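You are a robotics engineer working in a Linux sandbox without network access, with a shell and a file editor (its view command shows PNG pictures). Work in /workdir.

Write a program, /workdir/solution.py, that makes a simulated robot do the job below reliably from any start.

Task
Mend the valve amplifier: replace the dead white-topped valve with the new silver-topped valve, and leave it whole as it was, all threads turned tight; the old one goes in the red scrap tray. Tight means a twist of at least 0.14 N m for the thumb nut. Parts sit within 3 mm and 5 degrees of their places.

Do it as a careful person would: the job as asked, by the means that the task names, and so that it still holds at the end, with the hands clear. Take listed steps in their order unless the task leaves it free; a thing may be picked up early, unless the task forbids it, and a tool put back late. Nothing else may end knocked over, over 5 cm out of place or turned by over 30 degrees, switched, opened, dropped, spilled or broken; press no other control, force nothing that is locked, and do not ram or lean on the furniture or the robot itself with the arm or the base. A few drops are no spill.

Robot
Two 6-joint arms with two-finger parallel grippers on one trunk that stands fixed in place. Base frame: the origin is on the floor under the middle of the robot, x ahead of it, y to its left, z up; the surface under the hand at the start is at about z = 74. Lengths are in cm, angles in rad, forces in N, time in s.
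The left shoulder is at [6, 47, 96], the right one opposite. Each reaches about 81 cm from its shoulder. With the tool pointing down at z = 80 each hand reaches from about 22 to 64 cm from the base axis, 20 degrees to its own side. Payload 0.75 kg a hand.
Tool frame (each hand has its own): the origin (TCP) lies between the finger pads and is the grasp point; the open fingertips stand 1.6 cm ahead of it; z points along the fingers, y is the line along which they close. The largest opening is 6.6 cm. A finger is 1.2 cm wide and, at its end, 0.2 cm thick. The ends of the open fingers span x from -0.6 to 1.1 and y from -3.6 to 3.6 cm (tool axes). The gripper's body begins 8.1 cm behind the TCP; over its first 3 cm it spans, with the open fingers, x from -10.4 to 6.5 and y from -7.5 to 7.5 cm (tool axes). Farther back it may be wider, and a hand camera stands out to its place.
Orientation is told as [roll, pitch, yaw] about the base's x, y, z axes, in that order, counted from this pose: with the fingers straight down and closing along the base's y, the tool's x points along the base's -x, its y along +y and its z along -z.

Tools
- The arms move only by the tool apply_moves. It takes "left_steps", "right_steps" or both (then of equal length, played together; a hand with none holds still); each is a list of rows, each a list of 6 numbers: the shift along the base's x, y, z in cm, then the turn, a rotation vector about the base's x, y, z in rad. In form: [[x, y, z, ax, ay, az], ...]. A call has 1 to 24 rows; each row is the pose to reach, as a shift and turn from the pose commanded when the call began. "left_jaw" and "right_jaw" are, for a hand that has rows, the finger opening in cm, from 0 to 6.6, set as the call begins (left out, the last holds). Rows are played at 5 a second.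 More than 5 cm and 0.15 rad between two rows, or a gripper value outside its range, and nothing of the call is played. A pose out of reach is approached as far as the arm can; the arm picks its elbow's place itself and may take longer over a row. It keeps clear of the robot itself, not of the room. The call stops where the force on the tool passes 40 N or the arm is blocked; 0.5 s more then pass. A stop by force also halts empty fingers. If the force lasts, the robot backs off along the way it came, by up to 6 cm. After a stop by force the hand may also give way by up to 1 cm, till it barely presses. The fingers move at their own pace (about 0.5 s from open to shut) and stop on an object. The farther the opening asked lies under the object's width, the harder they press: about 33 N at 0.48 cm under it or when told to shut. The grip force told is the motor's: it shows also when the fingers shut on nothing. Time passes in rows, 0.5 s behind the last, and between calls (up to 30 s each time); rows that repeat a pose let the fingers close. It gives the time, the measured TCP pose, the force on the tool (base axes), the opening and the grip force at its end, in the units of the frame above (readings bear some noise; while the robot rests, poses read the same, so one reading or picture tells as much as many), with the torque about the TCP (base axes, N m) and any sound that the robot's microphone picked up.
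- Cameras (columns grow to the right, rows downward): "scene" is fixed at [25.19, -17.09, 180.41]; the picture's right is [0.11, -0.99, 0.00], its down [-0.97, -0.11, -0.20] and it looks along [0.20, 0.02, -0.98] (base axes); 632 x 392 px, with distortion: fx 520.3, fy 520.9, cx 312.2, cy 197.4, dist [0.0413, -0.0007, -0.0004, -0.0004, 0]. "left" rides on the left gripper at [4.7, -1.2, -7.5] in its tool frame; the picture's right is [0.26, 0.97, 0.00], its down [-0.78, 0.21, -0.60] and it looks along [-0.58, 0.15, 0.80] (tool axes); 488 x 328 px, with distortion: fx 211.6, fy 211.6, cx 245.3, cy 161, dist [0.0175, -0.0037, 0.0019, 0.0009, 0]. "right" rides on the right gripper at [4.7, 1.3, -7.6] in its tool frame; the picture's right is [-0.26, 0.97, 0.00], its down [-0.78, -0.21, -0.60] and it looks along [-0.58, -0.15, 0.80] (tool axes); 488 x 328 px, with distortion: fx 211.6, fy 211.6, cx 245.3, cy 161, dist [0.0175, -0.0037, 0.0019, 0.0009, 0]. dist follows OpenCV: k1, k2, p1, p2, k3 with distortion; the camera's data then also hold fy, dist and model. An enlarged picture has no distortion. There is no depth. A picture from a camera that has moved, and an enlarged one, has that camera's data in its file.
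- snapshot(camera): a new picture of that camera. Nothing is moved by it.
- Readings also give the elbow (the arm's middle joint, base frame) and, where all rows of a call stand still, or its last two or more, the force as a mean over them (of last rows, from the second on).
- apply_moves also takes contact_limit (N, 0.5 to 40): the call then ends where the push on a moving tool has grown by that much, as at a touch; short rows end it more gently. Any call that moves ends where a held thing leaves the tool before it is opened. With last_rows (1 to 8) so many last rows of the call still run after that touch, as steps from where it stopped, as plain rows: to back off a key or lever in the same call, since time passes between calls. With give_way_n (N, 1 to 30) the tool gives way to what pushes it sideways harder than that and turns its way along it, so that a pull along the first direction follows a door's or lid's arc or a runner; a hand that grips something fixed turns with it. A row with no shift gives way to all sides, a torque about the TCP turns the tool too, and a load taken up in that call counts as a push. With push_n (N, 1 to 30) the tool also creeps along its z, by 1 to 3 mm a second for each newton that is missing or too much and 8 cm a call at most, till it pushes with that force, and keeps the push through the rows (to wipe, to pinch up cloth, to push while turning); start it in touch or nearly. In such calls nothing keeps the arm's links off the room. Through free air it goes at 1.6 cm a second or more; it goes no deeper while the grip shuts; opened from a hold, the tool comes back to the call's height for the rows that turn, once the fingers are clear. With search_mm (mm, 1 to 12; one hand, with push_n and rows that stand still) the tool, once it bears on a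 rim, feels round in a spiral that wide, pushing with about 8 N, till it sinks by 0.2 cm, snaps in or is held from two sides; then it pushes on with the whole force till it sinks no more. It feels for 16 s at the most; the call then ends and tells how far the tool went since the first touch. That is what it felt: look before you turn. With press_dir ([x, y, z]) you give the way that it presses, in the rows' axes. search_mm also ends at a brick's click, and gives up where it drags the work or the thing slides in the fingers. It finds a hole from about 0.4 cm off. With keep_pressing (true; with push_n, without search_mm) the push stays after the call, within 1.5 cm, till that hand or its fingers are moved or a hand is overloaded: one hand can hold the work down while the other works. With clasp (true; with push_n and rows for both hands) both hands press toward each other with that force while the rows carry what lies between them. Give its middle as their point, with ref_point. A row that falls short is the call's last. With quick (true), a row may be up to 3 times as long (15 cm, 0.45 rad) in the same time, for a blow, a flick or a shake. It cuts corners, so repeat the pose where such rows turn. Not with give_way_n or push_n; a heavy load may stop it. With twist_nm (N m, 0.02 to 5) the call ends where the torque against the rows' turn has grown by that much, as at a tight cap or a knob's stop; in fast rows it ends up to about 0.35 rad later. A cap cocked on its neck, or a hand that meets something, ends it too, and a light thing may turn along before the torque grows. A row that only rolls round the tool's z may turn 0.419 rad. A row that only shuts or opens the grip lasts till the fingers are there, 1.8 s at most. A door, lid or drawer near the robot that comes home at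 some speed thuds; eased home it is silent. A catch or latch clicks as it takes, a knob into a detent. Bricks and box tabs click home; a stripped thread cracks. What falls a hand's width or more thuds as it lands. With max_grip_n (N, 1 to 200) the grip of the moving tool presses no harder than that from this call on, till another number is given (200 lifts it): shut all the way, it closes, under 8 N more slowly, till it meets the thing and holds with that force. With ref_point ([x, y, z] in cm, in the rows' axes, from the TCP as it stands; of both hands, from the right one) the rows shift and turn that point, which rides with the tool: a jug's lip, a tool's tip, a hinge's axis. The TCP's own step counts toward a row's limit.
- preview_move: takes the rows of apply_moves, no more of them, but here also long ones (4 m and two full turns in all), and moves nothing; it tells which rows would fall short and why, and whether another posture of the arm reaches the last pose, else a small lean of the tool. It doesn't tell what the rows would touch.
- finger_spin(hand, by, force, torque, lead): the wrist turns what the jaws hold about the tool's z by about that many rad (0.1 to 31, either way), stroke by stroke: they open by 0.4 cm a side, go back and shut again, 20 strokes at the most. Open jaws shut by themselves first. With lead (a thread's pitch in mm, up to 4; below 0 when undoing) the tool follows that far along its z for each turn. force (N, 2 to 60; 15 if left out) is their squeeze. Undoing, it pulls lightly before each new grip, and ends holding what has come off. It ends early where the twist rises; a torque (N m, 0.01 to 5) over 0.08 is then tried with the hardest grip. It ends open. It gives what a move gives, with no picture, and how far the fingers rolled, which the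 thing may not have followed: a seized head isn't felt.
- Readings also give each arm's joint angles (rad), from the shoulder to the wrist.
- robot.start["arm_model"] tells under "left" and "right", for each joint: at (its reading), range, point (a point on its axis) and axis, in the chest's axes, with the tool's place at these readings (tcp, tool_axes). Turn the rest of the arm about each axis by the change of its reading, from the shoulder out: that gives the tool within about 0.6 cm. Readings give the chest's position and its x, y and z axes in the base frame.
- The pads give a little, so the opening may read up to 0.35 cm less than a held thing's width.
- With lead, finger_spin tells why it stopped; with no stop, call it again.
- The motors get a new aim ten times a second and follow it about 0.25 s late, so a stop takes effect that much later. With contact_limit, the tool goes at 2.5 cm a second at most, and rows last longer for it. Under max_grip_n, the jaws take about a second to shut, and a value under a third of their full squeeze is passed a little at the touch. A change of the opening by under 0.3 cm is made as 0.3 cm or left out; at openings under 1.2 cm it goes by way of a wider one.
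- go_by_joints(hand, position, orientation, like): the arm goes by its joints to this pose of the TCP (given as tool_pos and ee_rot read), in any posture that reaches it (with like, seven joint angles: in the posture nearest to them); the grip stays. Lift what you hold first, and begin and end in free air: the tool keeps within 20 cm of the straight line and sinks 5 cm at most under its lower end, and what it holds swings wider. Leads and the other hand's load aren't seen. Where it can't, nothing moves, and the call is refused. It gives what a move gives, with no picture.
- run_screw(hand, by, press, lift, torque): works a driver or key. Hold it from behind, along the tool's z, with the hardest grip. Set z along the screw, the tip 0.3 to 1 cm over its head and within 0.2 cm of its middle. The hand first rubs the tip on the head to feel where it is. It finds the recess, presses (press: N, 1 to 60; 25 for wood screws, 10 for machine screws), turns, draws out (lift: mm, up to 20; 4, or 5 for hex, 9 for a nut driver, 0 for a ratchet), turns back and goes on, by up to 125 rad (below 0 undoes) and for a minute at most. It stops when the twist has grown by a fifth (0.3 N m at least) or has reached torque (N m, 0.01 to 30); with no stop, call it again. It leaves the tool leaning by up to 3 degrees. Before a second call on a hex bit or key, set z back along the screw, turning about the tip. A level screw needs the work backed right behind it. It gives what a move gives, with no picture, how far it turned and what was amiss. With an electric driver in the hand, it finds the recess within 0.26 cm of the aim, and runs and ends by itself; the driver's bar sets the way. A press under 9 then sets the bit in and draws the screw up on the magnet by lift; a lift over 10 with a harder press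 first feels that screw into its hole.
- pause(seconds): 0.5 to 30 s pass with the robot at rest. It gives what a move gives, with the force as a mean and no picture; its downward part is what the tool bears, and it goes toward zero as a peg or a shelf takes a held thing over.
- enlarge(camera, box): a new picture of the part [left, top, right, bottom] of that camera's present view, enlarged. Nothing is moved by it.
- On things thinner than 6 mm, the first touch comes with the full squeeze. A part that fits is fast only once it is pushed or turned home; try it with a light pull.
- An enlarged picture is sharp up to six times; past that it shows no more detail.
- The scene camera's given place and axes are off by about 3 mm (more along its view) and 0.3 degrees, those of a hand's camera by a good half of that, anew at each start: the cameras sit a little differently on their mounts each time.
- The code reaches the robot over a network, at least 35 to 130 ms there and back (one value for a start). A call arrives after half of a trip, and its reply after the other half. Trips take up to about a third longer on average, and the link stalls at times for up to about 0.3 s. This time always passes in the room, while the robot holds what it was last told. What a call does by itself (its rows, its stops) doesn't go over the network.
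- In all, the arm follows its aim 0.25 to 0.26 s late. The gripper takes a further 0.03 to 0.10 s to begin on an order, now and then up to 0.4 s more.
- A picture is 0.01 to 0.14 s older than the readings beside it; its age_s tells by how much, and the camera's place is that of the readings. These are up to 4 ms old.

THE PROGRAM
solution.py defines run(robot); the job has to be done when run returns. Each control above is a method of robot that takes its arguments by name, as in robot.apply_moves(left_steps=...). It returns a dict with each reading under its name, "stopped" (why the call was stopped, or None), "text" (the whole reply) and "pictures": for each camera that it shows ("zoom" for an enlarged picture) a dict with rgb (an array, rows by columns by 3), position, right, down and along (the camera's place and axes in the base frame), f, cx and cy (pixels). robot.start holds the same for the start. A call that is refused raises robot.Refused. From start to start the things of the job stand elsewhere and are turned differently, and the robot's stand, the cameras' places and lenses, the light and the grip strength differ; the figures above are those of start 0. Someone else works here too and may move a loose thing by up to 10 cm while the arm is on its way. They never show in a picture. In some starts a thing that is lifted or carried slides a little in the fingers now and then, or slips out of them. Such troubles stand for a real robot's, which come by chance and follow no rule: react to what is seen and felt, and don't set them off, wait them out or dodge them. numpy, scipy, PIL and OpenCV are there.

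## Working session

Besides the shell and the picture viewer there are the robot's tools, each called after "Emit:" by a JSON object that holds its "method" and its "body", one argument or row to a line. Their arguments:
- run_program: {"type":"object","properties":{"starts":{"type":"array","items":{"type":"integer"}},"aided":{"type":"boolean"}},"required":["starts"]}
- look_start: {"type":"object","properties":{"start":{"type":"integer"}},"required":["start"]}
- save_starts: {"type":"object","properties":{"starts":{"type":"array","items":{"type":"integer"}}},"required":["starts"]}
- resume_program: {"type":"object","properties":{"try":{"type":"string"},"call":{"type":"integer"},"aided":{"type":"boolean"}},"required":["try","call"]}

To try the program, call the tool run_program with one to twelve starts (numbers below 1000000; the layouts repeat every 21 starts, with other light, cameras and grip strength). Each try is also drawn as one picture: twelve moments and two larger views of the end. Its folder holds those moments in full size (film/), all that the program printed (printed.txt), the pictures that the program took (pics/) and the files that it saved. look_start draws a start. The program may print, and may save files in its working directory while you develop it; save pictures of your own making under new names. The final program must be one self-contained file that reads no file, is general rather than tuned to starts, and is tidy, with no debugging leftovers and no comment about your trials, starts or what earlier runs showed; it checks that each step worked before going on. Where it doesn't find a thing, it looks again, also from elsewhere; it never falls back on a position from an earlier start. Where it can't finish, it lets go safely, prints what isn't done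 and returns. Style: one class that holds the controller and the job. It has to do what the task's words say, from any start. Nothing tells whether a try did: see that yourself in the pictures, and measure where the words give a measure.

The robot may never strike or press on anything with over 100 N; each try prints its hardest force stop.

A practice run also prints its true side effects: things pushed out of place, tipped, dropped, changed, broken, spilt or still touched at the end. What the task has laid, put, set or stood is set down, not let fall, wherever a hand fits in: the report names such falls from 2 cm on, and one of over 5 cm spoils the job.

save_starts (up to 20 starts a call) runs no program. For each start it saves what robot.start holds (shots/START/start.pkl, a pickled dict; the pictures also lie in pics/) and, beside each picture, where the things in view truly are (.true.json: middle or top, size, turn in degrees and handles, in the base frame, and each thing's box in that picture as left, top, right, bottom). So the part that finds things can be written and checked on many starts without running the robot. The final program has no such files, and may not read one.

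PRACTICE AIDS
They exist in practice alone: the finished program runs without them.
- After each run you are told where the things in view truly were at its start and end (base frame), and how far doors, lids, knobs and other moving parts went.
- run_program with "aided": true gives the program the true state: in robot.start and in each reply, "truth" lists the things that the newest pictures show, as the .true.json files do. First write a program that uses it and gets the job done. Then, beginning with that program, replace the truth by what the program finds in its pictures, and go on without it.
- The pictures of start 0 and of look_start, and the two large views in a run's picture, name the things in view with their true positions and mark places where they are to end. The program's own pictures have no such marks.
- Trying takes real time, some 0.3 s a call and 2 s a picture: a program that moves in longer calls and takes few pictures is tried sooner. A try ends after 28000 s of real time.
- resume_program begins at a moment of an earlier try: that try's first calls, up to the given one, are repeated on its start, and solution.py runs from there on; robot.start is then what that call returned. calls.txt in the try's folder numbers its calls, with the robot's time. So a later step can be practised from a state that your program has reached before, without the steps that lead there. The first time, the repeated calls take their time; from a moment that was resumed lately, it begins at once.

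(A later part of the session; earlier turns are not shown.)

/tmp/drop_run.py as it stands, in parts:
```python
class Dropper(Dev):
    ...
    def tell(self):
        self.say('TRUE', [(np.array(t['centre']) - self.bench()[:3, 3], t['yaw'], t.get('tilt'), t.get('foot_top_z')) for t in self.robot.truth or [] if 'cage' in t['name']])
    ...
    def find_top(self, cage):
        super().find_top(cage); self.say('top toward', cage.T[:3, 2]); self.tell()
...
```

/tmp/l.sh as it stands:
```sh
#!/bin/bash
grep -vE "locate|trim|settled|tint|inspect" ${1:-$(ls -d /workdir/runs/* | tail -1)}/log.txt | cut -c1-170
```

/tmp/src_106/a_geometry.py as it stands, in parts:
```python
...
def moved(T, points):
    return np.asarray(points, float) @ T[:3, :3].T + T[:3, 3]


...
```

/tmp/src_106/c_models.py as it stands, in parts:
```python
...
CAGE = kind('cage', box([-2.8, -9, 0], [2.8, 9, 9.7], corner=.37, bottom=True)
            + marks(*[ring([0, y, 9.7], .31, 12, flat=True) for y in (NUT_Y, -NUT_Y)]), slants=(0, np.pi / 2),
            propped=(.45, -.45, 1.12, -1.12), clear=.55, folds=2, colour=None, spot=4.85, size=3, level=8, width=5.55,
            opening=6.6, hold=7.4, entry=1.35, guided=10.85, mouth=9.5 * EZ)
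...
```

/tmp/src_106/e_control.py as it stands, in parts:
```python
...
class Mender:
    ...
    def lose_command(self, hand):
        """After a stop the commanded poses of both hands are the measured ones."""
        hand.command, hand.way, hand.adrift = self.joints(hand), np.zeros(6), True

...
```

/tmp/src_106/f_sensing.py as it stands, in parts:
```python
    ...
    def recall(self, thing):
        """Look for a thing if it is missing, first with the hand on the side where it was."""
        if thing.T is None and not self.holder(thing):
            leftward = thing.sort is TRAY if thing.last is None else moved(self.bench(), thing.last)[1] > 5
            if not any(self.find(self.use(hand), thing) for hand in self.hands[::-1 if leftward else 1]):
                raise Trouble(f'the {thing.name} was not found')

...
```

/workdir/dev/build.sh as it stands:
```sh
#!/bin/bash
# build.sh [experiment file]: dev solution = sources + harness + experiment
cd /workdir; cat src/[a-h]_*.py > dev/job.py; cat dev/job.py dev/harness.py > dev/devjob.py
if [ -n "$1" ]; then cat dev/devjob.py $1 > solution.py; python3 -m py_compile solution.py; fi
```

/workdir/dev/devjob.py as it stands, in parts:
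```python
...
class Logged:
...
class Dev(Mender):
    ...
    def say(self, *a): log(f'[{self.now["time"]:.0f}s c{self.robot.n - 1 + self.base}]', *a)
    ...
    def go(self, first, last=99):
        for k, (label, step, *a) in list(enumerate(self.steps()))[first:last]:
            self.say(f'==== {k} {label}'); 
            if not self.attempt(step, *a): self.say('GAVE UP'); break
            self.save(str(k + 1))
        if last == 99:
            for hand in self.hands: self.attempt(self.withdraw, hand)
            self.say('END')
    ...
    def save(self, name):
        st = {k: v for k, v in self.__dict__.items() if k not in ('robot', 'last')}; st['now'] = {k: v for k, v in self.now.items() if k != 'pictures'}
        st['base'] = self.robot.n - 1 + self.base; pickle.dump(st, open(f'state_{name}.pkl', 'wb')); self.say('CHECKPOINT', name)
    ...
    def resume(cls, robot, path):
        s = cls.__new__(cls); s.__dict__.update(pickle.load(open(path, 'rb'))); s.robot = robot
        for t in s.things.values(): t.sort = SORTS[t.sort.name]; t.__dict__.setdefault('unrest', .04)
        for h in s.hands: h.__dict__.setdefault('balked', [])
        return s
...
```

View /tmp/sheet.png

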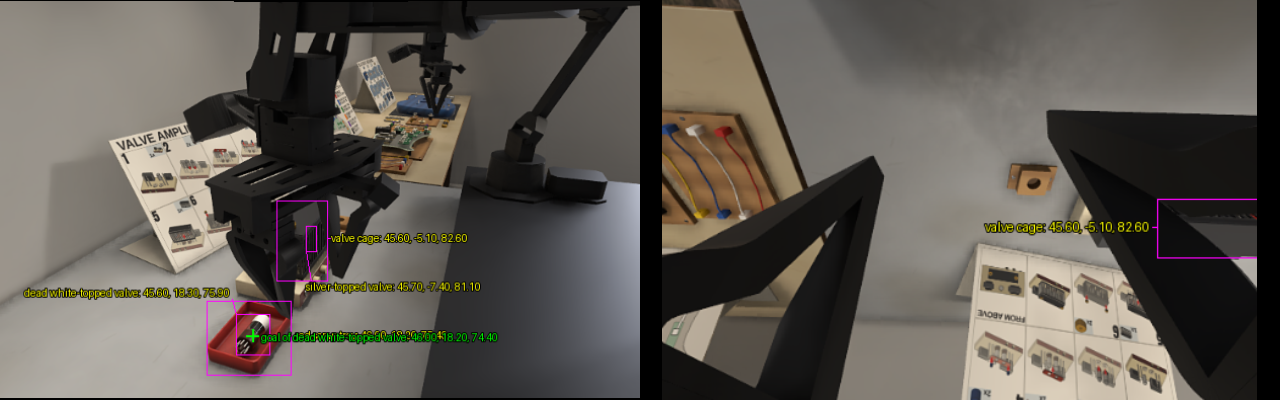

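Emit:
{"method": "run_program", "body": {
  "starts": [234,235,236,237,238,239,240,241,242,243,244,245]
}}

```text
start 234: the program ran to its end; ended at 1120 s after 870 calls; force stops 0; side effects: none; picture: runs/106_start234/film.png
truly, at the start (base frame, cm): valve cage middle [45.7, -5.0, 82.6], turned -90.0 degrees; silver-topped valve middle [45.7, -2.6, 81.1], turned -90.0 degrees; silver-topped valve middle [37.1, -30.9, 75.5], turned -127.0 degrees; thumb nut middle [45.7, 2.8, 88.2], turned -90.0 degrees; thumb nut middle [45.7, -12.8, 88.2], turned -90.0 degrees; dead white-topped valve middle [45.7, -7.4, 81.1], turned -90.0 degrees; amp scrap top [46.0, 18.2, 74.4], turned -90.0 degrees; amplifier chassis middle [48.0, -5.0, 81.3], turned -90.0 degrees; red scrap tray middle [46.0, 18.2, 75.4], turned -90.0 degrees
truly, at the end (base frame, cm): valve cage middle [45.5, -4.8, 82.6], turned -89.0 degrees; thumb nut middle [45.5, 3.1, 88.2], turned 42.0 degrees; dead white-topped valve middle [45.5, 18.3, 75.9], turned -179.0 degrees; amp scrap top [46.0, 18.2, 74.4], turned -90.0 degrees; pickup cover middle [51.5, 51.5, 74.9], turned -90.0 degrees; red scrap tray middle [46.0, 18.2, 75.4], turned -90.0 degrees; cream coil middle [47.5, 64.0, 74.6], turned -86.0 degrees
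Trouble: the left arm was stopped (stopped in row 9 (left hand): the held thing left the tool; the commanded pose is now the measured one).
The amplifier is mended.

start 235: the program ran to its end; ended at 1081 s after 819 calls; force stops 0; side effects: none; picture: runs/106_start235/film.png
truly, at the start (base frame, cm): valve cage middle [45.7, -5.0, 82.6], turned -90.0 degrees; silver-topped valve middle [54.2, -25.2, 75.5], turned 33.0 degrees; thumb nut middle [45.7, 2.8, 88.2], turned -90.0 degrees; thumb nut middle [45.7, -12.8, 88.2], turned -90.0 degrees; dead white-topped valve middle [45.7, -7.4, 81.1], turned -90.0 degrees; amp scrap top [46.0, 18.2, 74.4], turned -90.0 degrees; red scrap tray middle [46.0, 18.2, 75.4], turned -90.0 degrees; amplifier chassis middle [47.9, -5.0, 81.3], turned -90.0 degrees
truly, at the end (base frame, cm): valve cage middle [45.7, -5.0, 82.6], turned -90.0 degrees; silver-topped valve middle [45.7, -2.6, 81.1], turned -90.0 degrees; thumb nut middle [45.7, 2.8, 88.2], turned 13.0 degrees; thumb nut middle [45.7, -12.8, 88.2], turned -46.0 degrees; dead white-topped valve middle [45.1, 19.2, 75.9], turned -179.0 degrees; amp scrap top [46.0, 18.2, 74.4], turned -90.0 degrees; pickup cover middle [51.5, 51.5, 74.9], turned -90.0 degrees; red scrap tray middle [46.0, 18.2, 75.4], turned -90.0 degrees; cream coil middle [47.5, 64.0, 74.6], turned -86.0 degrees
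Trouble: the right arm was stopped (stopped in row 2 (right hand): the held thing left the tool; the commanded pose is now the measured one).
The amplifier is mended.

start 236: the program ran to its end; ended at 1065 s after 793 calls; force stops 0; side effects: none; picture: runs/106_start236/film.png
truly, at the start (base frame, cm): valve cage middle [45.7, -5.0, 82.6], turned -90.0 degrees; silver-topped valve middle [45.7, -2.6, 81.1], turned -90.0 degrees; silver-topped valve middle [58.5, -30.5, 75.5], turned 99.0 degrees; thumb nut middle [45.7, 2.8, 88.2], turned -90.0 degrees; thumb nut middle [45.7, -12.8, 88.2], turned -90.0 degrees; dead white-topped valve middle [45.7, -7.4, 81.1], turned -90.0 degrees; amp scrap top [46.0, 18.2, 74.4], turned -90.0 degrees; amplifier chassis middle [47.9, -5.0, 81.3], turned -90.0 degrees; red scrap tray middle [46.0, 18.2, 75.4], turned -90.0 degrees
truly, at the end (base frame, cm): valve cage middle [45.7, -5.0, 82.6], turned -90.0 degrees; silver-topped valve middle [45.7, -2.6, 81.1], turned -90.0 degrees; silver-topped valve middle [45.7, -7.4, 81.1], turned -91.0 degrees; thumb nut middle [45.7, 2.8, 88.2], turned 126.0 degrees; thumb nut middle [45.7, -12.8, 88.2], turned -4.0 degrees; amp scrap top [46.0, 18.2, 74.4], turned -90.0 degrees; pickup cover middle [51.5, 51.5, 74.9], turned -90.0 degrees; red scrap tray middle [46.0, 18.2, 75.4], turned -90.0 degrees; cream coil middle [47.5, 64.0, 74.6], turned -86.0 degrees
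Trouble: the retainer is not where it was.
The amplifier is mended.

start 237: the program ran to its end; ended at 2048 s after 1288 calls; force stops 0; side effects: none; picture: runs/106_start237/film.png
truly, at the start (base frame, cm): valve cage middle [45.7, -5.0, 82.6], turned -90.0 degrees; silver-topped valve middle [45.7, -2.6, 81.1], turned -90.0 degrees; silver-topped valve middle [61.4, -30.6, 75.5], turned 145.0 degrees; thumb nut middle [45.7, 2.8, 88.2], turned -90.0 degrees; thumb nut middle [45.7, -12.8, 88.2], turned -90.0 degrees; dead white-topped valve middle [45.7, -7.4, 81.1], turned -90.0 degrees; amp scrap top [46.0, 18.2, 74.4], turned -90.0 degrees; red scrap tray middle [46.0, 18.2, 75.4], turned -90.0 degrees; amplifier chassis middle [48.0, -5.0, 81.3], turned -90.0 degrees
truly, at the end (base frame, cm): valve retainer middle [45.6, -5.0, 85.1], turned -90.0 degrees; valve cage middle [22.5, -45.5, 76.8], turned -89.0 degrees; silver-topped valve middle [45.7, -2.6, 81.1], turned -90.0 degrees; silver-topped valve middle [45.7, -7.4, 81.1], turned 2.0 degrees; push-on cap middle [45.7, 0.6, 86.1], turned -95.0 degrees; push-on cap middle [45.7, -10.6, 86.1], turned -89.0 degrees; thumb nut middle [34.3, 10.7, 74.7], turned -59.0 degrees; thumb nut middle [34.5, -26.2, 74.7], turned -178.0 degrees; dead white-topped valve middle [45.7, 17.9, 75.9], turned -178.0 degrees; amp scrap top [46.4, 18.2, 74.4], turned -90.0 degrees; pickup cover middle [51.5, 51.5, 74.9], turned -90.0 degrees; red scrap tray middle [46.4, 18.2, 75.4], turned -90.0 degrees; cream coil middle [47.5, 64.0, 74.6], turned -86.0 degrees
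Trouble: the cage is not where it was.
Trouble: the right arm was stopped (stopped in row 6 (right hand): the held thing left the tool; the commanded pose is now the measured one).
Trouble: there is no good grip for the cage.
Trouble: there is no good grip for the cage.
Trouble: there is no good grip for the cage.
Trouble: the cage is not where it was.
Trouble: there is no good grip for the cage.
Trouble: there is no good grip for the cage.
Trouble: the cage cannot be reached.
Trouble: the cage cannot be reached.
Not done: put the cage back, tighten the right nut, tighten the left nut, put the dead valve in the tray.

start 238: the program ran to its end; ended at 1078 s after 833 calls; force stops 0; side effects: none; picture: runs/106_start238/film.png
truly, at the start (base frame, cm): valve cage middle [45.7, -10.0, 82.6], turned -90.0 degrees; silver-topped valve middle [45.7, -7.6, 81.1], turned -90.0 degrees; silver-topped valve middle [54.4, -34.1, 75.5], turned -67.0 degrees; thumb nut middle [45.7, -2.2, 88.2], turned -90.0 degrees; thumb nut middle [45.7, -17.8, 88.2], turned -90.0 degrees; dead white-topped valve middle [45.7, -12.4, 81.1], turned -90.0 degrees; amp scrap top [46.0, 13.2, 74.4], turned -90.0 degrees; amplifier chassis middle [48.0, -10.0, 81.3], turned -90.0 degrees; red scrap tray middle [46.0, 13.2, 75.4], turned -90.0 degrees
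truly, at the end (base frame, cm): valve cage middle [45.5, -10.0, 82.6], turned -89.0 degrees; silver-topped valve middle [45.4, -7.7, 81.1], turned -89.0 degrees; silver-topped valve middle [45.5, -12.5, 81.1], turned 0.0 degrees; thumb nut middle [45.4, -2.3, 88.2], turned 27.0 degrees; thumb nut middle [45.6, -17.9, 88.2], turned -3.0 degrees; dead white-topped valve middle [45.9, 13.3, 75.9], turned -178.0 degrees; amp scrap top [46.0, 13.2, 74.4], turned -90.0 degrees; pickup cover middle [51.5, 46.5, 74.9], turned -90.0 degrees; cream coil middle [47.5, 59.0, 74.6], turned -86.0 degrees; red scrap tray middle [46.0, 13.2, 75.4], turned -90.0 degrees; black coil middle [54.0, 59.0, 74.6], turned -93.0 degrees
Trouble: the right arm was stopped (stopped in row 7 (right hand): the held thing left the tool; the commanded pose is now the measured one).
The amplifier is mended.

start 239: the program ran to its end; ended at 1155 s after 853 calls; force stops 0; side effects: none; picture: runs/106_start239/film.png
truly, at the start (base frame, cm): valve cage middle [45.7, -10.0, 82.6], turned -90.0 degrees; silver-topped valve middle [45.7, -7.6, 81.1], turned -90.0 degrees; silver-topped valve middle [57.9, -35.2, 75.5], turned 28.0 degrees; thumb nut middle [45.7, -2.2, 88.2], turned -90.0 degrees; thumb nut middle [45.7, -17.8, 88.2], turned -90.0 degrees; dead white-topped valve middle [45.7, -12.4, 81.1], turned -90.0 degrees; amp scrap top [46.0, 13.2, 74.4], turned -90.0 degrees; red scrap tray middle [46.0, 13.2, 75.4], turned -90.0 degrees; amplifier chassis middle [48.0, -10.0, 81.3], turned -90.0 degrees
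truly, at the end (base frame, cm): valve cage middle [45.6, -10.1, 82.6], turned -90.0 degrees; silver-topped valve middle [45.6, -7.6, 81.1], turned -90.0 degrees; silver-topped valve middle [45.6, -12.4, 81.1], turned -47.0 degrees; thumb nut middle [45.6, -2.2, 88.2], turned -1.0 degrees; thumb nut middle [45.6, -17.8, 88.2], turned -52.0 degrees; dead white-topped valve middle [45.7, 11.0, 75.9], turned -178.0 degrees; amp scrap top [46.0, 12.8, 74.4], turned -90.0 degrees; pickup cover middle [51.5, 46.5, 74.9], turned -90.0 degrees; cream coil middle [47.5, 59.0, 74.6], turned -86.0 degrees; black coil middle [54.0, 59.0, 74.6], turned -93.0 degrees; red scrap tray middle [46.0, 12.8, 75.4], turned -90.0 degrees
The amplifier is mended.

start 240: the program ran to its end; ended at 1007 s after 739 calls; force stops 0; side effects: none; picture: runs/106_start240/film.png
truly, at the start (base frame, cm): valve cage middle [45.7, -10.0, 82.6], turned -90.0 degrees; silver-topped valve middle [45.7, -7.6, 81.1], turned -90.0 degrees; silver-topped valve middle [51.1, -30.2, 75.5], turned -52.0 degrees; thumb nut middle [45.7, -2.2, 88.2], turned -90.0 degrees; thumb nut middle [45.7, -17.8, 88.2], turned -90.0 degrees; dead white-topped valve middle [45.7, -12.4, 81.1], turned -90.0 degrees; amp scrap top [46.0, 13.2, 74.4], turned -90.0 degrees; amplifier chassis middle [48.0, -10.0, 81.3], turned -90.0 degrees; red scrap tray middle [46.0, 13.2, 75.4], turned -90.0 degrees
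truly, at the end (base frame, cm): valve cage middle [45.6, -10.0, 82.6], turned -90.0 degrees; silver-topped valve middle [45.6, -12.4, 81.1], turned -1.0 degrees; thumb nut middle [45.6, -2.2, 88.2], turned 46.0 degrees; thumb nut middle [45.7, -17.8, 88.2], turned 1.0 degrees; dead white-topped valve middle [45.7, 13.3, 75.9], turned -178.0 degrees; amp scrap top [46.0, 13.2, 74.4], turned -90.0 degrees; pickup cover middle [51.5, 46.5, 74.9], turned -90.0 degrees; cream coil middle [47.5, 59.0, 74.6], turned -86.0 degrees; red scrap tray middle [46.0, 13.2, 75.4], turned -90.0 degrees; black coil middle [54.0, 59.0, 74.6], turned -93.0 degrees
The amplifier is mended.

start 241: the program ran to its end; ended at 1323 s after 975 calls; force stops 2, the hardest at 40 N; side effects: none; picture: runs/106_start241/film.png
truly, at the start (base frame, cm): valve cage middle [45.7, -5.0, 82.6], turned -90.0 degrees; silver-topped valve middle [45.7, -2.6, 81.1], turned -90.0 degrees; silver-topped valve middle [53.0, -35.3, 75.5], turned 24.0 degrees; thumb nut middle [45.7, 2.8, 88.2], turned -90.0 degrees; thumb nut middle [45.7, -12.8, 88.2], turned -90.0 degrees; dead white-topped valve middle [45.7, -7.4, 81.1], turned -90.0 degrees; amp scrap top [46.0, 18.2, 74.4], turned -90.0 degrees; red scrap tray middle [46.0, 18.2, 75.4], turned -90.0 degrees; amplifier chassis middle [47.9, -5.0, 81.3], turned -90.0 degrees
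truly, at the end (base frame, cm): valve cage middle [45.6, -4.9, 82.6], turned -90.0 degrees; silver-topped valve middle [45.7, -2.6, 81.1], turned -90.0 degrees; thumb nut middle [45.7, 2.8, 88.2], turned 114.0 degrees; thumb nut middle [45.7, -12.8, 88.2], turned -49.0 degrees; dead white-topped valve middle [47.4, 17.7, 75.9], turned -178.0 degrees; amp scrap top [46.0, 18.2, 74.4], turned -90.0 degrees; red scrap tray middle [46.0, 18.2, 75.4], turned -90.0 degrees; cream coil middle [47.5, 64.0, 74.6], turned -86.0 degrees
Trouble: the right arm was stopped (stopped in row 12 (right hand): the held thing left the tool; the commanded pose is now the measured one).
Trouble: the right arm was stopped (stopped in row 18 (right hand): the held thing left the tool; the commanded pose is now the measured one).
Trouble: there is no good grip for the retainer.
Trouble: the right arm was stopped (stopped in row 6 (right hand): the force on the tool passed its limit at 40 N (the readings are from after the stop); the commanded pose is now the measured one).
Trouble: the right arm was stopped (stopped in row 5 (right hand): the force on the tool passed its limit at 40 N (the readings are from after the stop); the commanded pose is now the measured one).
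The amplifier is mended.

start 242: the program ran to its end; ended at 1026 s after 792 calls; force stops 0; side effects: none; picture: runs/106_start242/film.png
truly, at the start (base frame, cm): valve cage middle [45.7, -15.0, 82.6], turned -90.0 degrees; silver-topped valve middle [45.7, -12.6, 81.1], turned -90.0 degrees; silver-topped valve middle [57.2, -36.1, 75.5], turned 98.0 degrees; thumb nut middle [45.7, -7.2, 88.2], turned -90.0 degrees; thumb nut middle [45.7, -22.8, 88.2], turned -90.0 degrees; dead white-topped valve middle [45.7, -17.4, 81.1], turned -90.0 degrees; amp scrap top [46.0, 8.2, 74.4], turned -90.0 degrees; amplifier chassis middle [48.0, -15.0, 81.3], turned -90.0 degrees; red scrap tray middle [46.0, 8.2, 75.4], turned -90.0 degrees; amplifier leaflet middle [79.4, -26.3, 87.3], turned -98.0 degrees
truly, at the end (base frame, cm): valve cage middle [45.6, -14.9, 82.6], turned -90.0 degrees; thumb nut middle [45.7, -7.2, 88.2], turned -4.0 degrees; thumb nut middle [45.7, -22.8, 88.2], turned -47.0 degrees; dead white-topped valve middle [45.5, 8.0, 75.9], turned -178.0 degrees; amp scrap top [46.0, 8.2, 74.4], turned -90.0 degrees; pickup cover middle [51.5, 41.5, 74.9], turned -90.0 degrees; cream coil middle [47.5, 54.0, 74.6], turned -86.0 degrees; black coil middle [54.0, 54.0, 74.6], turned -93.0 degrees; amplifier chassis middle [47.9, -15.0, 81.3], turned -90.0 degrees
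The amplifier is mended.

start 243: the program ran to its end; ended at 1101 s after 834 calls; force stops 0; side effects: none; picture: runs/106_start243/film.png
truly, at the start (base frame, cm): valve cage middle [45.7, -5.0, 82.6], turned -90.0 degrees; silver-topped valve middle [45.7, -2.6, 81.1], turned -90.0 degrees; silver-topped valve middle [32.3, 1.4, 75.5], turned -62.0 degrees; thumb nut middle [45.7, 2.8, 88.2], turned -90.0 degrees; thumb nut middle [45.7, -12.8, 88.2], turned -90.0 degrees; dead white-topped valve middle [45.7, -7.4, 81.1], turned -90.0 degrees; amp scrap top [46.0, 18.2, 74.4], turned -90.0 degrees; red scrap tray middle [46.0, 18.2, 75.4], turned -90.0 degrees; amplifier chassis middle [48.0, -5.0, 81.3], turned -90.0 degrees
truly, at the end (base frame, cm): valve cage middle [45.6, -5.1, 82.6], turned -90.0 degrees; silver-topped valve middle [45.7, -2.6, 81.1], turned -90.0 degrees; silver-topped valve middle [45.7, -7.4, 81.1], turned 44.0 degrees; thumb nut middle [45.7, 2.8, 88.2], turned 100.0 degrees; thumb nut middle [45.7, -12.8, 88.2], turned -44.0 degrees; dead white-topped valve middle [43.9, 18.0, 75.9], turned -179.0 degrees; amp scrap top [46.0, 18.2, 74.4], turned -90.0 degrees; pickup cover middle [51.5, 51.5, 74.9], turned -90.0 degrees; red scrap tray middle [46.0, 18.2, 75.4], turned -90.0 degrees; cream coil middle [47.5, 64.0, 74.6], turned -86.0 degrees
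The amplifier is mended.

start 244: the program ran to its end; ended at 1002 s after 777 calls; force stops 0; side effects: none; picture: runs/106_start244/film.png
truly, at the start (base frame, cm): valve cage middle [45.7, -15.0, 82.6], turned -90.0 degrees; silver-topped valve middle [45.7, -12.6, 81.1], turned -90.0 degrees; silver-topped valve middle [53.3, -35.6, 75.5], turned -55.0 degrees; thumb nut middle [45.7, -7.2, 88.2], turned -90.0 degrees; thumb nut middle [45.7, -22.8, 88.2], turned -90.0 degrees; dead white-topped valve middle [45.7, -17.4, 81.1], turned -90.0 degrees; amp scrap top [46.0, 8.2, 74.4], turned -90.0 degrees; red scrap tray middle [46.0, 8.2, 75.4], turned -90.0 degrees; amplifier chassis middle [47.9, -15.0, 81.3], turned -90.0 degrees
truly, at the end (base frame, cm): valve cage middle [45.6, -15.1, 82.6], turned -91.0 degrees; thumb nut middle [45.6, -7.2, 88.2], turned -2.0 degrees; thumb nut middle [45.6, -22.8, 88.2], turned -51.0 degrees; dead white-topped valve middle [45.9, 8.1, 75.9], turned -179.0 degrees; amp scrap top [46.0, 8.2, 74.4], turned -90.0 degrees; pickup cover middle [51.5, 41.5, 74.9], turned -90.0 degrees; cream coil middle [47.5, 54.0, 74.6], turned -86.0 degrees; black coil middle [54.0, 54.0, 74.6], turned -93.0 degrees; amplifier chassis middle [47.9, -15.0, 81.3], turned -90.0 degrees
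The amplifier is mended.

start 245: the program ran to its end; ended at 1165 s after 828 calls; force stops 0; side effects: none; picture: runs/106_start245/film.png
truly, at the start (base frame, cm): valve cage middle [45.7, -5.0, 82.6], turned -90.0 degrees; silver-topped valve middle [45.7, -2.6, 81.1], turned -90.0 degrees; silver-topped valve middle [57.2, -26.1, 75.5], turned -81.0 degrees; thumb nut middle [45.7, 2.8, 88.2], turned -90.0 degrees; thumb nut middle [45.7, -12.8, 88.2], turned -90.0 degrees; dead white-topped valve middle [45.7, -7.4, 81.1], turned -90.0 degrees; amp scrap top [46.0, 18.2, 74.4], turned -90.0 degrees; red scrap tray middle [46.0, 18.2, 75.4], turned -90.0 degrees; amplifier chassis middle [47.9, -5.0, 81.3], turned -90.0 degrees
truly, at the end (base frame, cm): valve cage middle [45.6, -5.1, 82.6], turned -90.0 degrees; thumb nut middle [45.7, 2.8, 88.2], turned 114.0 degrees; thumb nut middle [45.6, -12.8, 88.2], turned -10.0 degrees; dead white-topped valve middle [45.3, 18.4, 75.9], turned -177.0 degrees; amp scrap top [46.0, 18.2, 74.4], turned -90.0 degrees; pickup cover middle [51.5, 51.5, 74.9], turned -90.0 degrees; red scrap tray middle [46.0, 18.2, 75.4], turned -90.0 degrees; cream coil middle [47.5, 64.0, 74.6], turned -86.0 degrees
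Trouble: the left hand does not get to its place.
The amplifier is mended.
```

View /workdir/runs/106_start237/film.png

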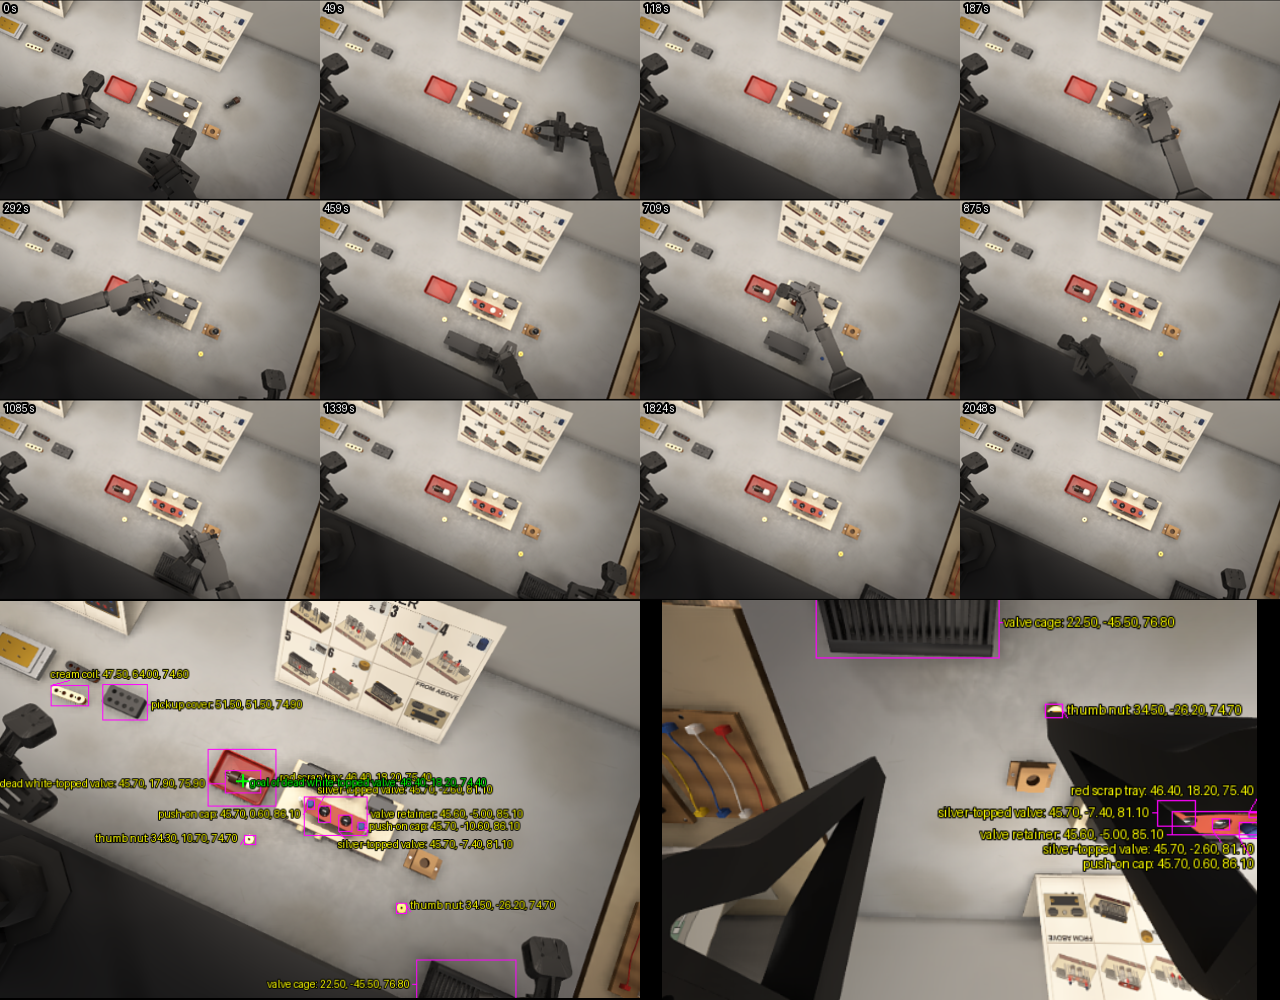

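```bash
cd /workdir; python3 - <<'EOF'
import re
for run in ('106_start237','106_start241'):
    L=[l.split() for l in open(f'runs/{run}/calls.txt')]
    print(run, [(l[0],l[1]) for l in L if l[3]=='go_by_joints'])
EOF
ls runs/106_start237/film
```

```text
106_start237 [('1', '0.8'), ('4', '4.4'), ('680', '888.0'), ('762', '993.2'), ('764', '995.7')]
106_start241 [('1', '0.8'), ('4', '4.8'), ('289', '424.5'), ('291', '426.9'), ('486', '666.5'), ('487', '667.3'), ('570', '789.5'), ('572', '791.5'), ('587', '812.7'), ('589', '814.8')]
00_0s.png
01_49s.png
02_118s.png
03_187s.png
04_292s.png
05_459s.png
06_709s.png
07_875s.png
08_1085s.png
09_1339s.png
10_1824s.png
11_2048s.png
```

```bash
cd /workdir; cat > /tmp/whole.py <<'EOF'
def run(robot):
    Dev(Logged(robot)).go(0, 14)
EOF
bash dev/build.sh /tmp/whole.py; sed -n 655,700p runs/106_start237/calls.txt | tr '\n' ';'; sed -n 480,492p runs/106_start241/calls.txt | tr '\n' ';'
```

```text
655 840.1 s apply_moves;656 840.2 s enlarge;657 840.9 s enlarge;658 842.5 s enlarge;659 844.6 s enlarge;660 849.9 s apply_moves;661 850.0 s enlarge;662 850.7 s enlarge;663 852.8 s enlarge;664 861.4 s apply_moves;665 862.8 s apply_moves;666 862.9 s enlarge;667 863.0 s enlarge;668 875.5 s apply_moves;669 875.6 s enlarge;670 877.6 s apply_moves;671 878.8 s apply_moves;672 879.7 s apply_moves;673 880.5 s apply_moves;674 881.3 s apply_moves;675 882.1 s apply_moves;676 884.5 s apply_moves;677 886.0 s apply_moves;678 886.1 s enlarge;679 886.2 s enlarge;680 888.0 s go_by_joints;681 891.9 s apply_moves;682 892.0 s enlarge;683 898.0 s apply_moves;684 899.3 s apply_moves;685 899.4 s enlarge;686 899.9 s enlarge;687 909.3 s apply_moves;688 911.1 s apply_moves;689 911.2 s enlarge;690 911.3 s enlarge;691 916.5 s apply_moves;692 916.6 s enlarge;693 916.7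 s enlarge;694 920.3 s apply_moves;695 922.6 s apply_moves;696 923.4 s apply_moves;697 924.2 s apply_moves;698 925.1 s apply_moves;699 925.9 s apply_moves;700 926.7 s apply_moves;480 656.2 s apply_moves;481 657.2 s apply_moves;482 658.8 s apply_moves;483 659.8 s apply_moves;484 664.7 s apply_moves;485 665.7 s apply_moves;486 666.5 s go_by_joints;487 667.3 s go_by_joints;488 667.4 s enlarge;489 668.0 s enlarge;490 668.6 s enlarge;491 672.8 s apply_moves;492 672.9 s enlarge;
```

Emit:
{"method": "run_program", "body": {
  "starts": [237,241],
  "aided": true
}}

```text
start 237: the program ran to its end; ended at 762 s after 570 calls; force stops 0; side effects: none; picture: runs/107_start237/film.png
truly, at the start (base frame, cm): valve cage middle [45.7, -5.0, 82.6], turned -90.0 degrees; silver-topped valve middle [45.7, -2.6, 81.1], turned -90.0 degrees; silver-topped valve middle [61.4, -30.6, 75.5], turned 145.0 degrees; thumb nut middle [45.7, 2.8, 88.2], turned -90.0 degrees; thumb nut middle [45.7, -12.8, 88.2], turned -90.0 degrees; dead white-topped valve middle [45.7, -7.4, 81.1], turned -90.0 degrees; amp scrap top [46.0, 18.2, 74.4], turned -90.0 degrees; red scrap tray middle [46.0, 18.2, 75.4], turned -90.0 degrees; amplifier chassis middle [48.0, -5.0, 81.3], turned -90.0 degrees
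truly, at the end (base frame, cm): valve retainer middle [45.7, -5.0, 85.1], turned -90.0 degrees; valve cage middle [28.5, -3.1, 78.9], turned -90.0 degrees; silver-topped valve middle [45.7, -2.6, 81.1], turned -90.0 degrees; silver-topped valve middle [45.7, -7.4, 81.1], turned 2.0 degrees; push-on cap middle [45.7, 0.6, 86.1], turned -94.0 degrees; push-on cap middle [45.7, -10.6, 86.1], turned -90.0 degrees; thumb nut middle [34.3, 10.7, 74.7], turned -49.0 degrees; dead white-topped valve middle [46.1, 18.4, 75.9], turned -178.0 degrees; amp scrap top [46.2, 18.2, 74.4], turned -90.0 degrees; amplifier chassis middle [47.9, -5.0, 81.3], turned -90.0 degrees; red scrap tray middle [46.2, 18.2, 75.4], turned -90.0 degrees; amplifier leaflet middle [81.6, 1.2, 87.3], turned -88.0 degrees; pickup cover middle [51.5, 51.5, 74.9], turned -90.0 degrees; cream coil middle [47.5, 64.0, 74.6], turned -86.0 degrees
Trouble: the retainer is not where it was.

start 241: the program ran to its end; ended at 778 s after 599 calls; force stops 0; side effects: none; picture: runs/107_start241/film.png
truly, at the start (base frame, cm): valve cage middle [45.7, -5.0, 82.6], turned -90.0 degrees; silver-topped valve middle [45.7, -2.6, 81.1], turned -90.0 degrees; silver-topped valve middle [53.0, -35.3, 75.5], turned 24.0 degrees; thumb nut middle [45.7, 2.8, 88.2], turned -90.0 degrees; thumb nut middle [45.7, -12.8, 88.2], turned -90.0 degrees; dead white-topped valve middle [45.7, -7.4, 81.1], turned -90.0 degrees; amp scrap top [46.0, 18.2, 74.4], turned -90.0 degrees; red scrap tray middle [46.0, 18.2, 75.4], turned -90.0 degrees; amplifier chassis middle [47.9, -5.0, 81.3], turned -90.0 degrees
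truly, at the end (base frame, cm): valve retainer middle [45.7, -5.0, 85.1], turned -90.0 degrees; valve cage middle [28.5, -3.2, 78.9], turned -90.0 degrees; silver-topped valve middle [45.7, -2.6, 81.1], turned -90.0 degrees; silver-topped valve middle [45.7, -7.4, 81.1], turned -47.0 degrees; push-on cap middle [45.7, 0.6, 86.1], turned -94.0 degrees; push-on cap middle [45.7, -10.6, 86.1], turned -90.0 degrees; dead white-topped valve middle [45.0, 17.7, 75.9], turned -179.0 degrees; amp scrap top [46.0, 18.2, 74.4], turned -90.0 degrees; amplifier chassis middle [47.9, -5.0, 81.3], turned -90.0 degrees; amplifier leaflet middle [75.2, -6.6, 87.3], turned -110.0 degrees; red scrap tray middle [46.0, 18.2, 75.4], turned -90.0 degrees; pickup cover middle [51.5, 51.5, 74.9], turned -90.0 degrees; cream coil middle [47.5, 64.0, 74.6], turned -86.0 degrees
Trouble: the retainer is not where it was.
Trouble: the retainer is not where it was.
```

View /workdir/runs/106_start241/film.png

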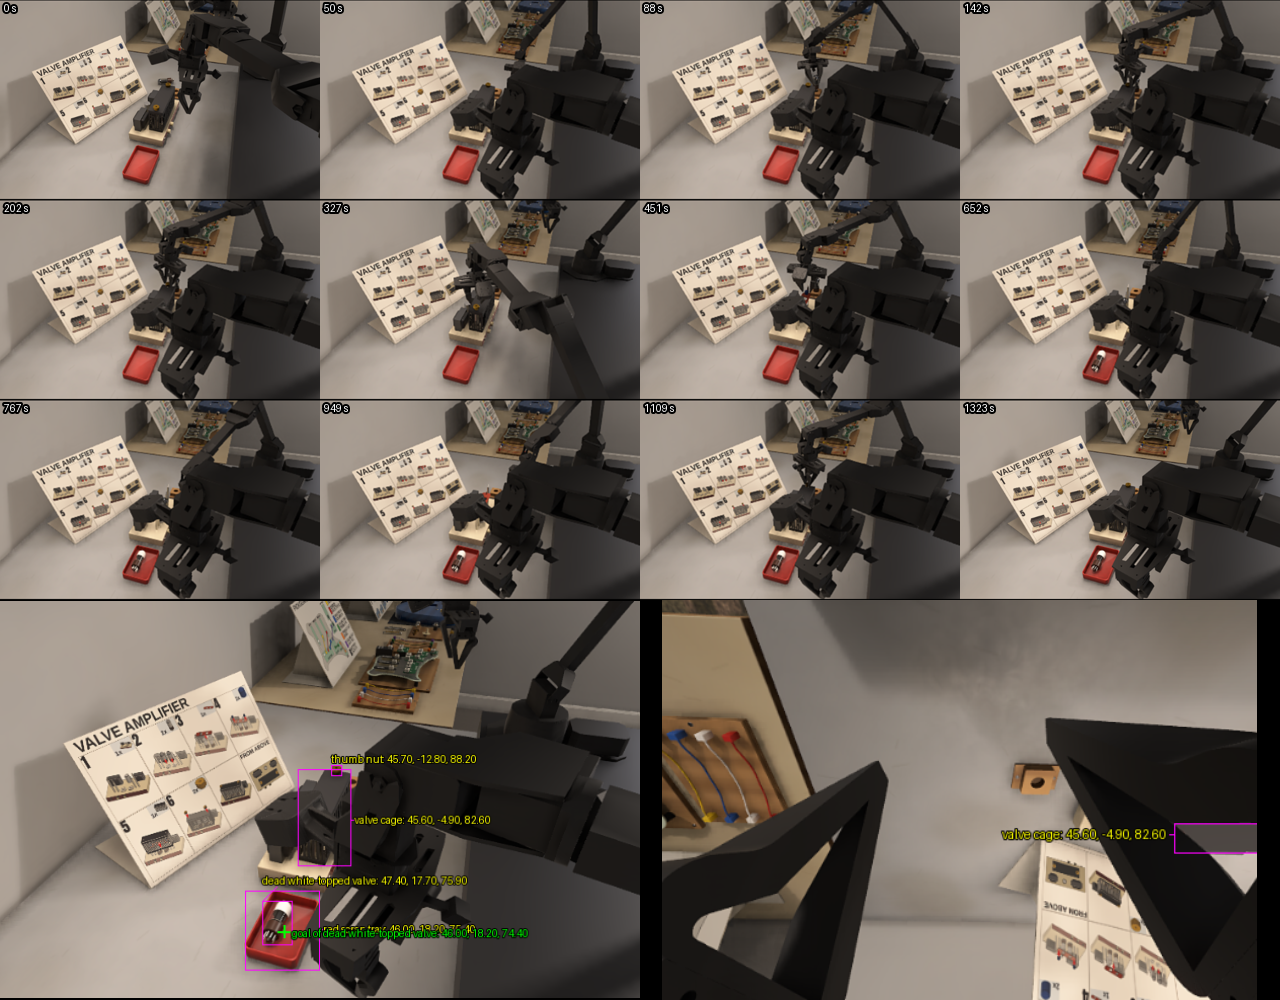

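```bash
cd /workdir; for s in 237 241; do grep -B3 -A7 RECOVER runs/107_start$s/log.txt | grep -vE "locate|trim|settled|tint|inspect" | cut -c1-150; echo; done; sed -n 755,768p runs/106_start237/calls.txt | tr '\n' ';'
cp /tmp/drop.py /tmp/drop_run.py; cat >> /tmp/drop_run.py <<'EOF'
def run(robot):
    m = Dropper.resume(Logged(robot), '/workdir/runs/107_start237/state_14.pkl'); m.nv = 500; m.now = robot.start
    c = m.things['cage']; c.T, c.fitted, c.last = None, False, np.array((-18, 0, 10.))
    for h in m.hands: h.held = None; m.lose_command(h)
    m.recall(c); m.say('found', moved(c.T, CAGE.middle), c.T[:3, 2]); m.tell(); m.find_top(c); m.save('lying')
EOF
bash dev/build.sh /tmp/drop_run.py
```

```text
[589s c410] plan retainer 1.49 0.0s right [ 0.29  0.39  2.22 -0.01  0.5  -1.34] -> [ 0.    0.   11.02] [ 0.82  0.94  0.72 -0.01  1.46 -0.8 ]
  v81 spot retainer 0.06 n172 [ -7.36 -32.95  -0.  ] by [ 0.82 -0.04 -0.  ] [ 0.  -0.   0.7] BAD
[595s c413] RECOVER <run_path>.Trouble: the retainer is not where it was
  v83 recognise retainer 0.60 [-13.5 -32.   -0. ] [-0.   -0.01  1.  ] n99 0.7s
  v84 recognise retainer 0.29 [-13.46 -26.75   0.05] [ 0. -0.  1.] n89 0.7s
[598s c418] plan retainer 1.86 0.1s right [ 0.38  0.31  2.39 -0.01  0.41 -1.21] -> [ 0.    0.   11.02] [ 0.82  0.95  0.69 -0.01  1.47 -0.79]

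[604s c435] plan retainer 1.48 0.1s right [ 0.3   0.4   2.21 -0.02  0.51 -1.28] -> [ 0.    0.   11.02] [ 0.83  0.94  0.71 -0.02  1.47 -0.74]
  v85 spot retainer 0.04 n176 [ -7.4  -32.84   0.  ] by [0.8  0.21 0.  ] [ 0.  -0.  -1.4] BAD
[610s c438] RECOVER <run_path>.Trouble: the retainer is not where it was
  v87 recognise retainer 0.54 [-14.07 -35.99  -0.12] [-0. -0.  1.] n85 0.7s
  v88 recognise retainer 0.30 [-14.01 -25.74  -0.08] [0. 0. 1.] n68 0.6s
[613s c443] plan retainer 2.09 0.1s right [ 0.25  0.29  2.45 -0.02  0.38 -1.29] -> [ 0.    0.   11.02] [ 0.83  0.95  0.7  -0.02  1.48 -0.73]
  v90 spot retainer 0.34 n174 [-13.91 -35.94   0.03] by [0.16 0.05 0.03] [ 0.1 -0.   0.6] BAD
[616s c446] RECOVER <run_path>.Trouble: the retainer is not where it was
  v92 recognise retainer 0.39 [-14.05 -26.37   0.07] [-0.  0.  1.] n133 0.7s
  v93 recognise retainer 0.67 [-14.08 -31.01  -0.07] [-0. -0.  1.] n159 0.8s
[620s c451] plan retainer 1.82 0.1s right [ 0.43  0.32  2.39 -0.02  0.41 -1.13] -> [ 0.    0.   11.02] [ 0.83  0.95  0.69 -0.02  1.48 -0.74]

755 983.8 s apply_moves;756 984.6 s apply_moves;757 986.1 s apply_moves;758 987.7 s apply_moves;759 988.8 s apply_moves;760 991.4 s apply_moves;761 992.4 s apply_moves;762 993.2 s go_by_joints;763 994.9 s apply_moves;764 995.7 s go_by_joints;765 995.8 s enlarge;766 996.5 s enlarge;767 998.2 s enlarge;768 1000.1 s enlarge;
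```

Emit:
{"method": "resume_program", "body": {
  "try": "106_start237",
  "call": 765,
  "aided": true
}}

```text
start 237: the program ran to its end; ended at 1004 s after 7 calls; force stops 0; side effects: none; picture: runs/108_start237/film.png
truly, at the start (base frame, cm): valve cage middle [45.7, -5.0, 82.6], turned -90.0 degrees; silver-topped valve middle [45.7, -2.6, 81.1], turned -90.0 degrees; silver-topped valve middle [61.4, -30.6, 75.5], turned 145.0 degrees; thumb nut middle [45.7, 2.8, 88.2], turned -90.0 degrees; thumb nut middle [45.7, -12.8, 88.2], turned -90.0 degrees; dead white-topped valve middle [45.7, -7.4, 81.1], turned -90.0 degrees; amp scrap top [46.0, 18.2, 74.4], turned -90.0 degrees; red scrap tray middle [46.0, 18.2, 75.4], turned -90.0 degrees; amplifier chassis middle [48.0, -5.0, 81.3], turned -90.0 degrees
truly, at the end (base frame, cm): valve retainer middle [45.6, -5.0, 85.1], turned -90.0 degrees; valve cage middle [23.1, -14.2, 76.8], turned -95.0 degrees; silver-topped valve middle [45.7, -2.6, 81.1], turned -90.0 degrees; silver-topped valve middle [45.7, -7.4, 81.1], turned 2.0 degrees; push-on cap middle [45.7, 0.6, 86.1], turned -95.0 degrees; push-on cap middle [45.7, -10.6, 86.1], turned -89.0 degrees; thumb nut middle [34.3, 10.7, 74.7], turned -59.0 degrees; thumb nut middle [34.5, -26.2, 74.7], turned -178.0 degrees; dead white-topped valve middle [45.7, 17.9, 75.9], turned -178.0 degrees; amp scrap top [46.4, 18.2, 74.4], turned -90.0 degrees; amplifier chassis middle [47.9, -5.0, 81.3], turned -90.0 degrees; pickup cover middle [51.5, 51.5, 74.9], turned -90.0 degrees; red scrap tray middle [46.4, 18.2, 75.4], turned -90.0 degrees; cream coil middle [47.5, 64.0, 74.6], turned -86.0 degrees
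```

```bash
cd /workdir; bash /tmp/l.sh | head -40 | cut -c1-150
```

```text
  v501 recognise cage 0.83 [-26.6   -9.5    2.51] [0.08 0.9  0.44] n33 1.6s
  v502 recognise cage 0.74 [0.26 1.47 5.41] [-0.43  0.01  0.9 ] n68 2.0s
[996s c573] found [-26.21  -5.15   4.63] [0.08 0.9  0.44]
[996s c573] TRUE [(array([-22.42,  -9.02,   2.8 ]), -95.0, 90, [74.0, 79.6])]
  v504 spot cage 0.60 n72 [-26.42 -11.3    2.52] by [ 0.18 -1.8   0.  ] [-0.   0.  13.9] 
  v504 face n36 mean 191 mod 0.091
[1004s c577] top toward [ 0.14 -0.89 -0.44]
[1004s c577] TRUE [(array([-22.4 ,  -9.02,   2.79]), -95.0, 90, [74.0, 79.6])]
[1004s c577] CHECKPOINT lying
```

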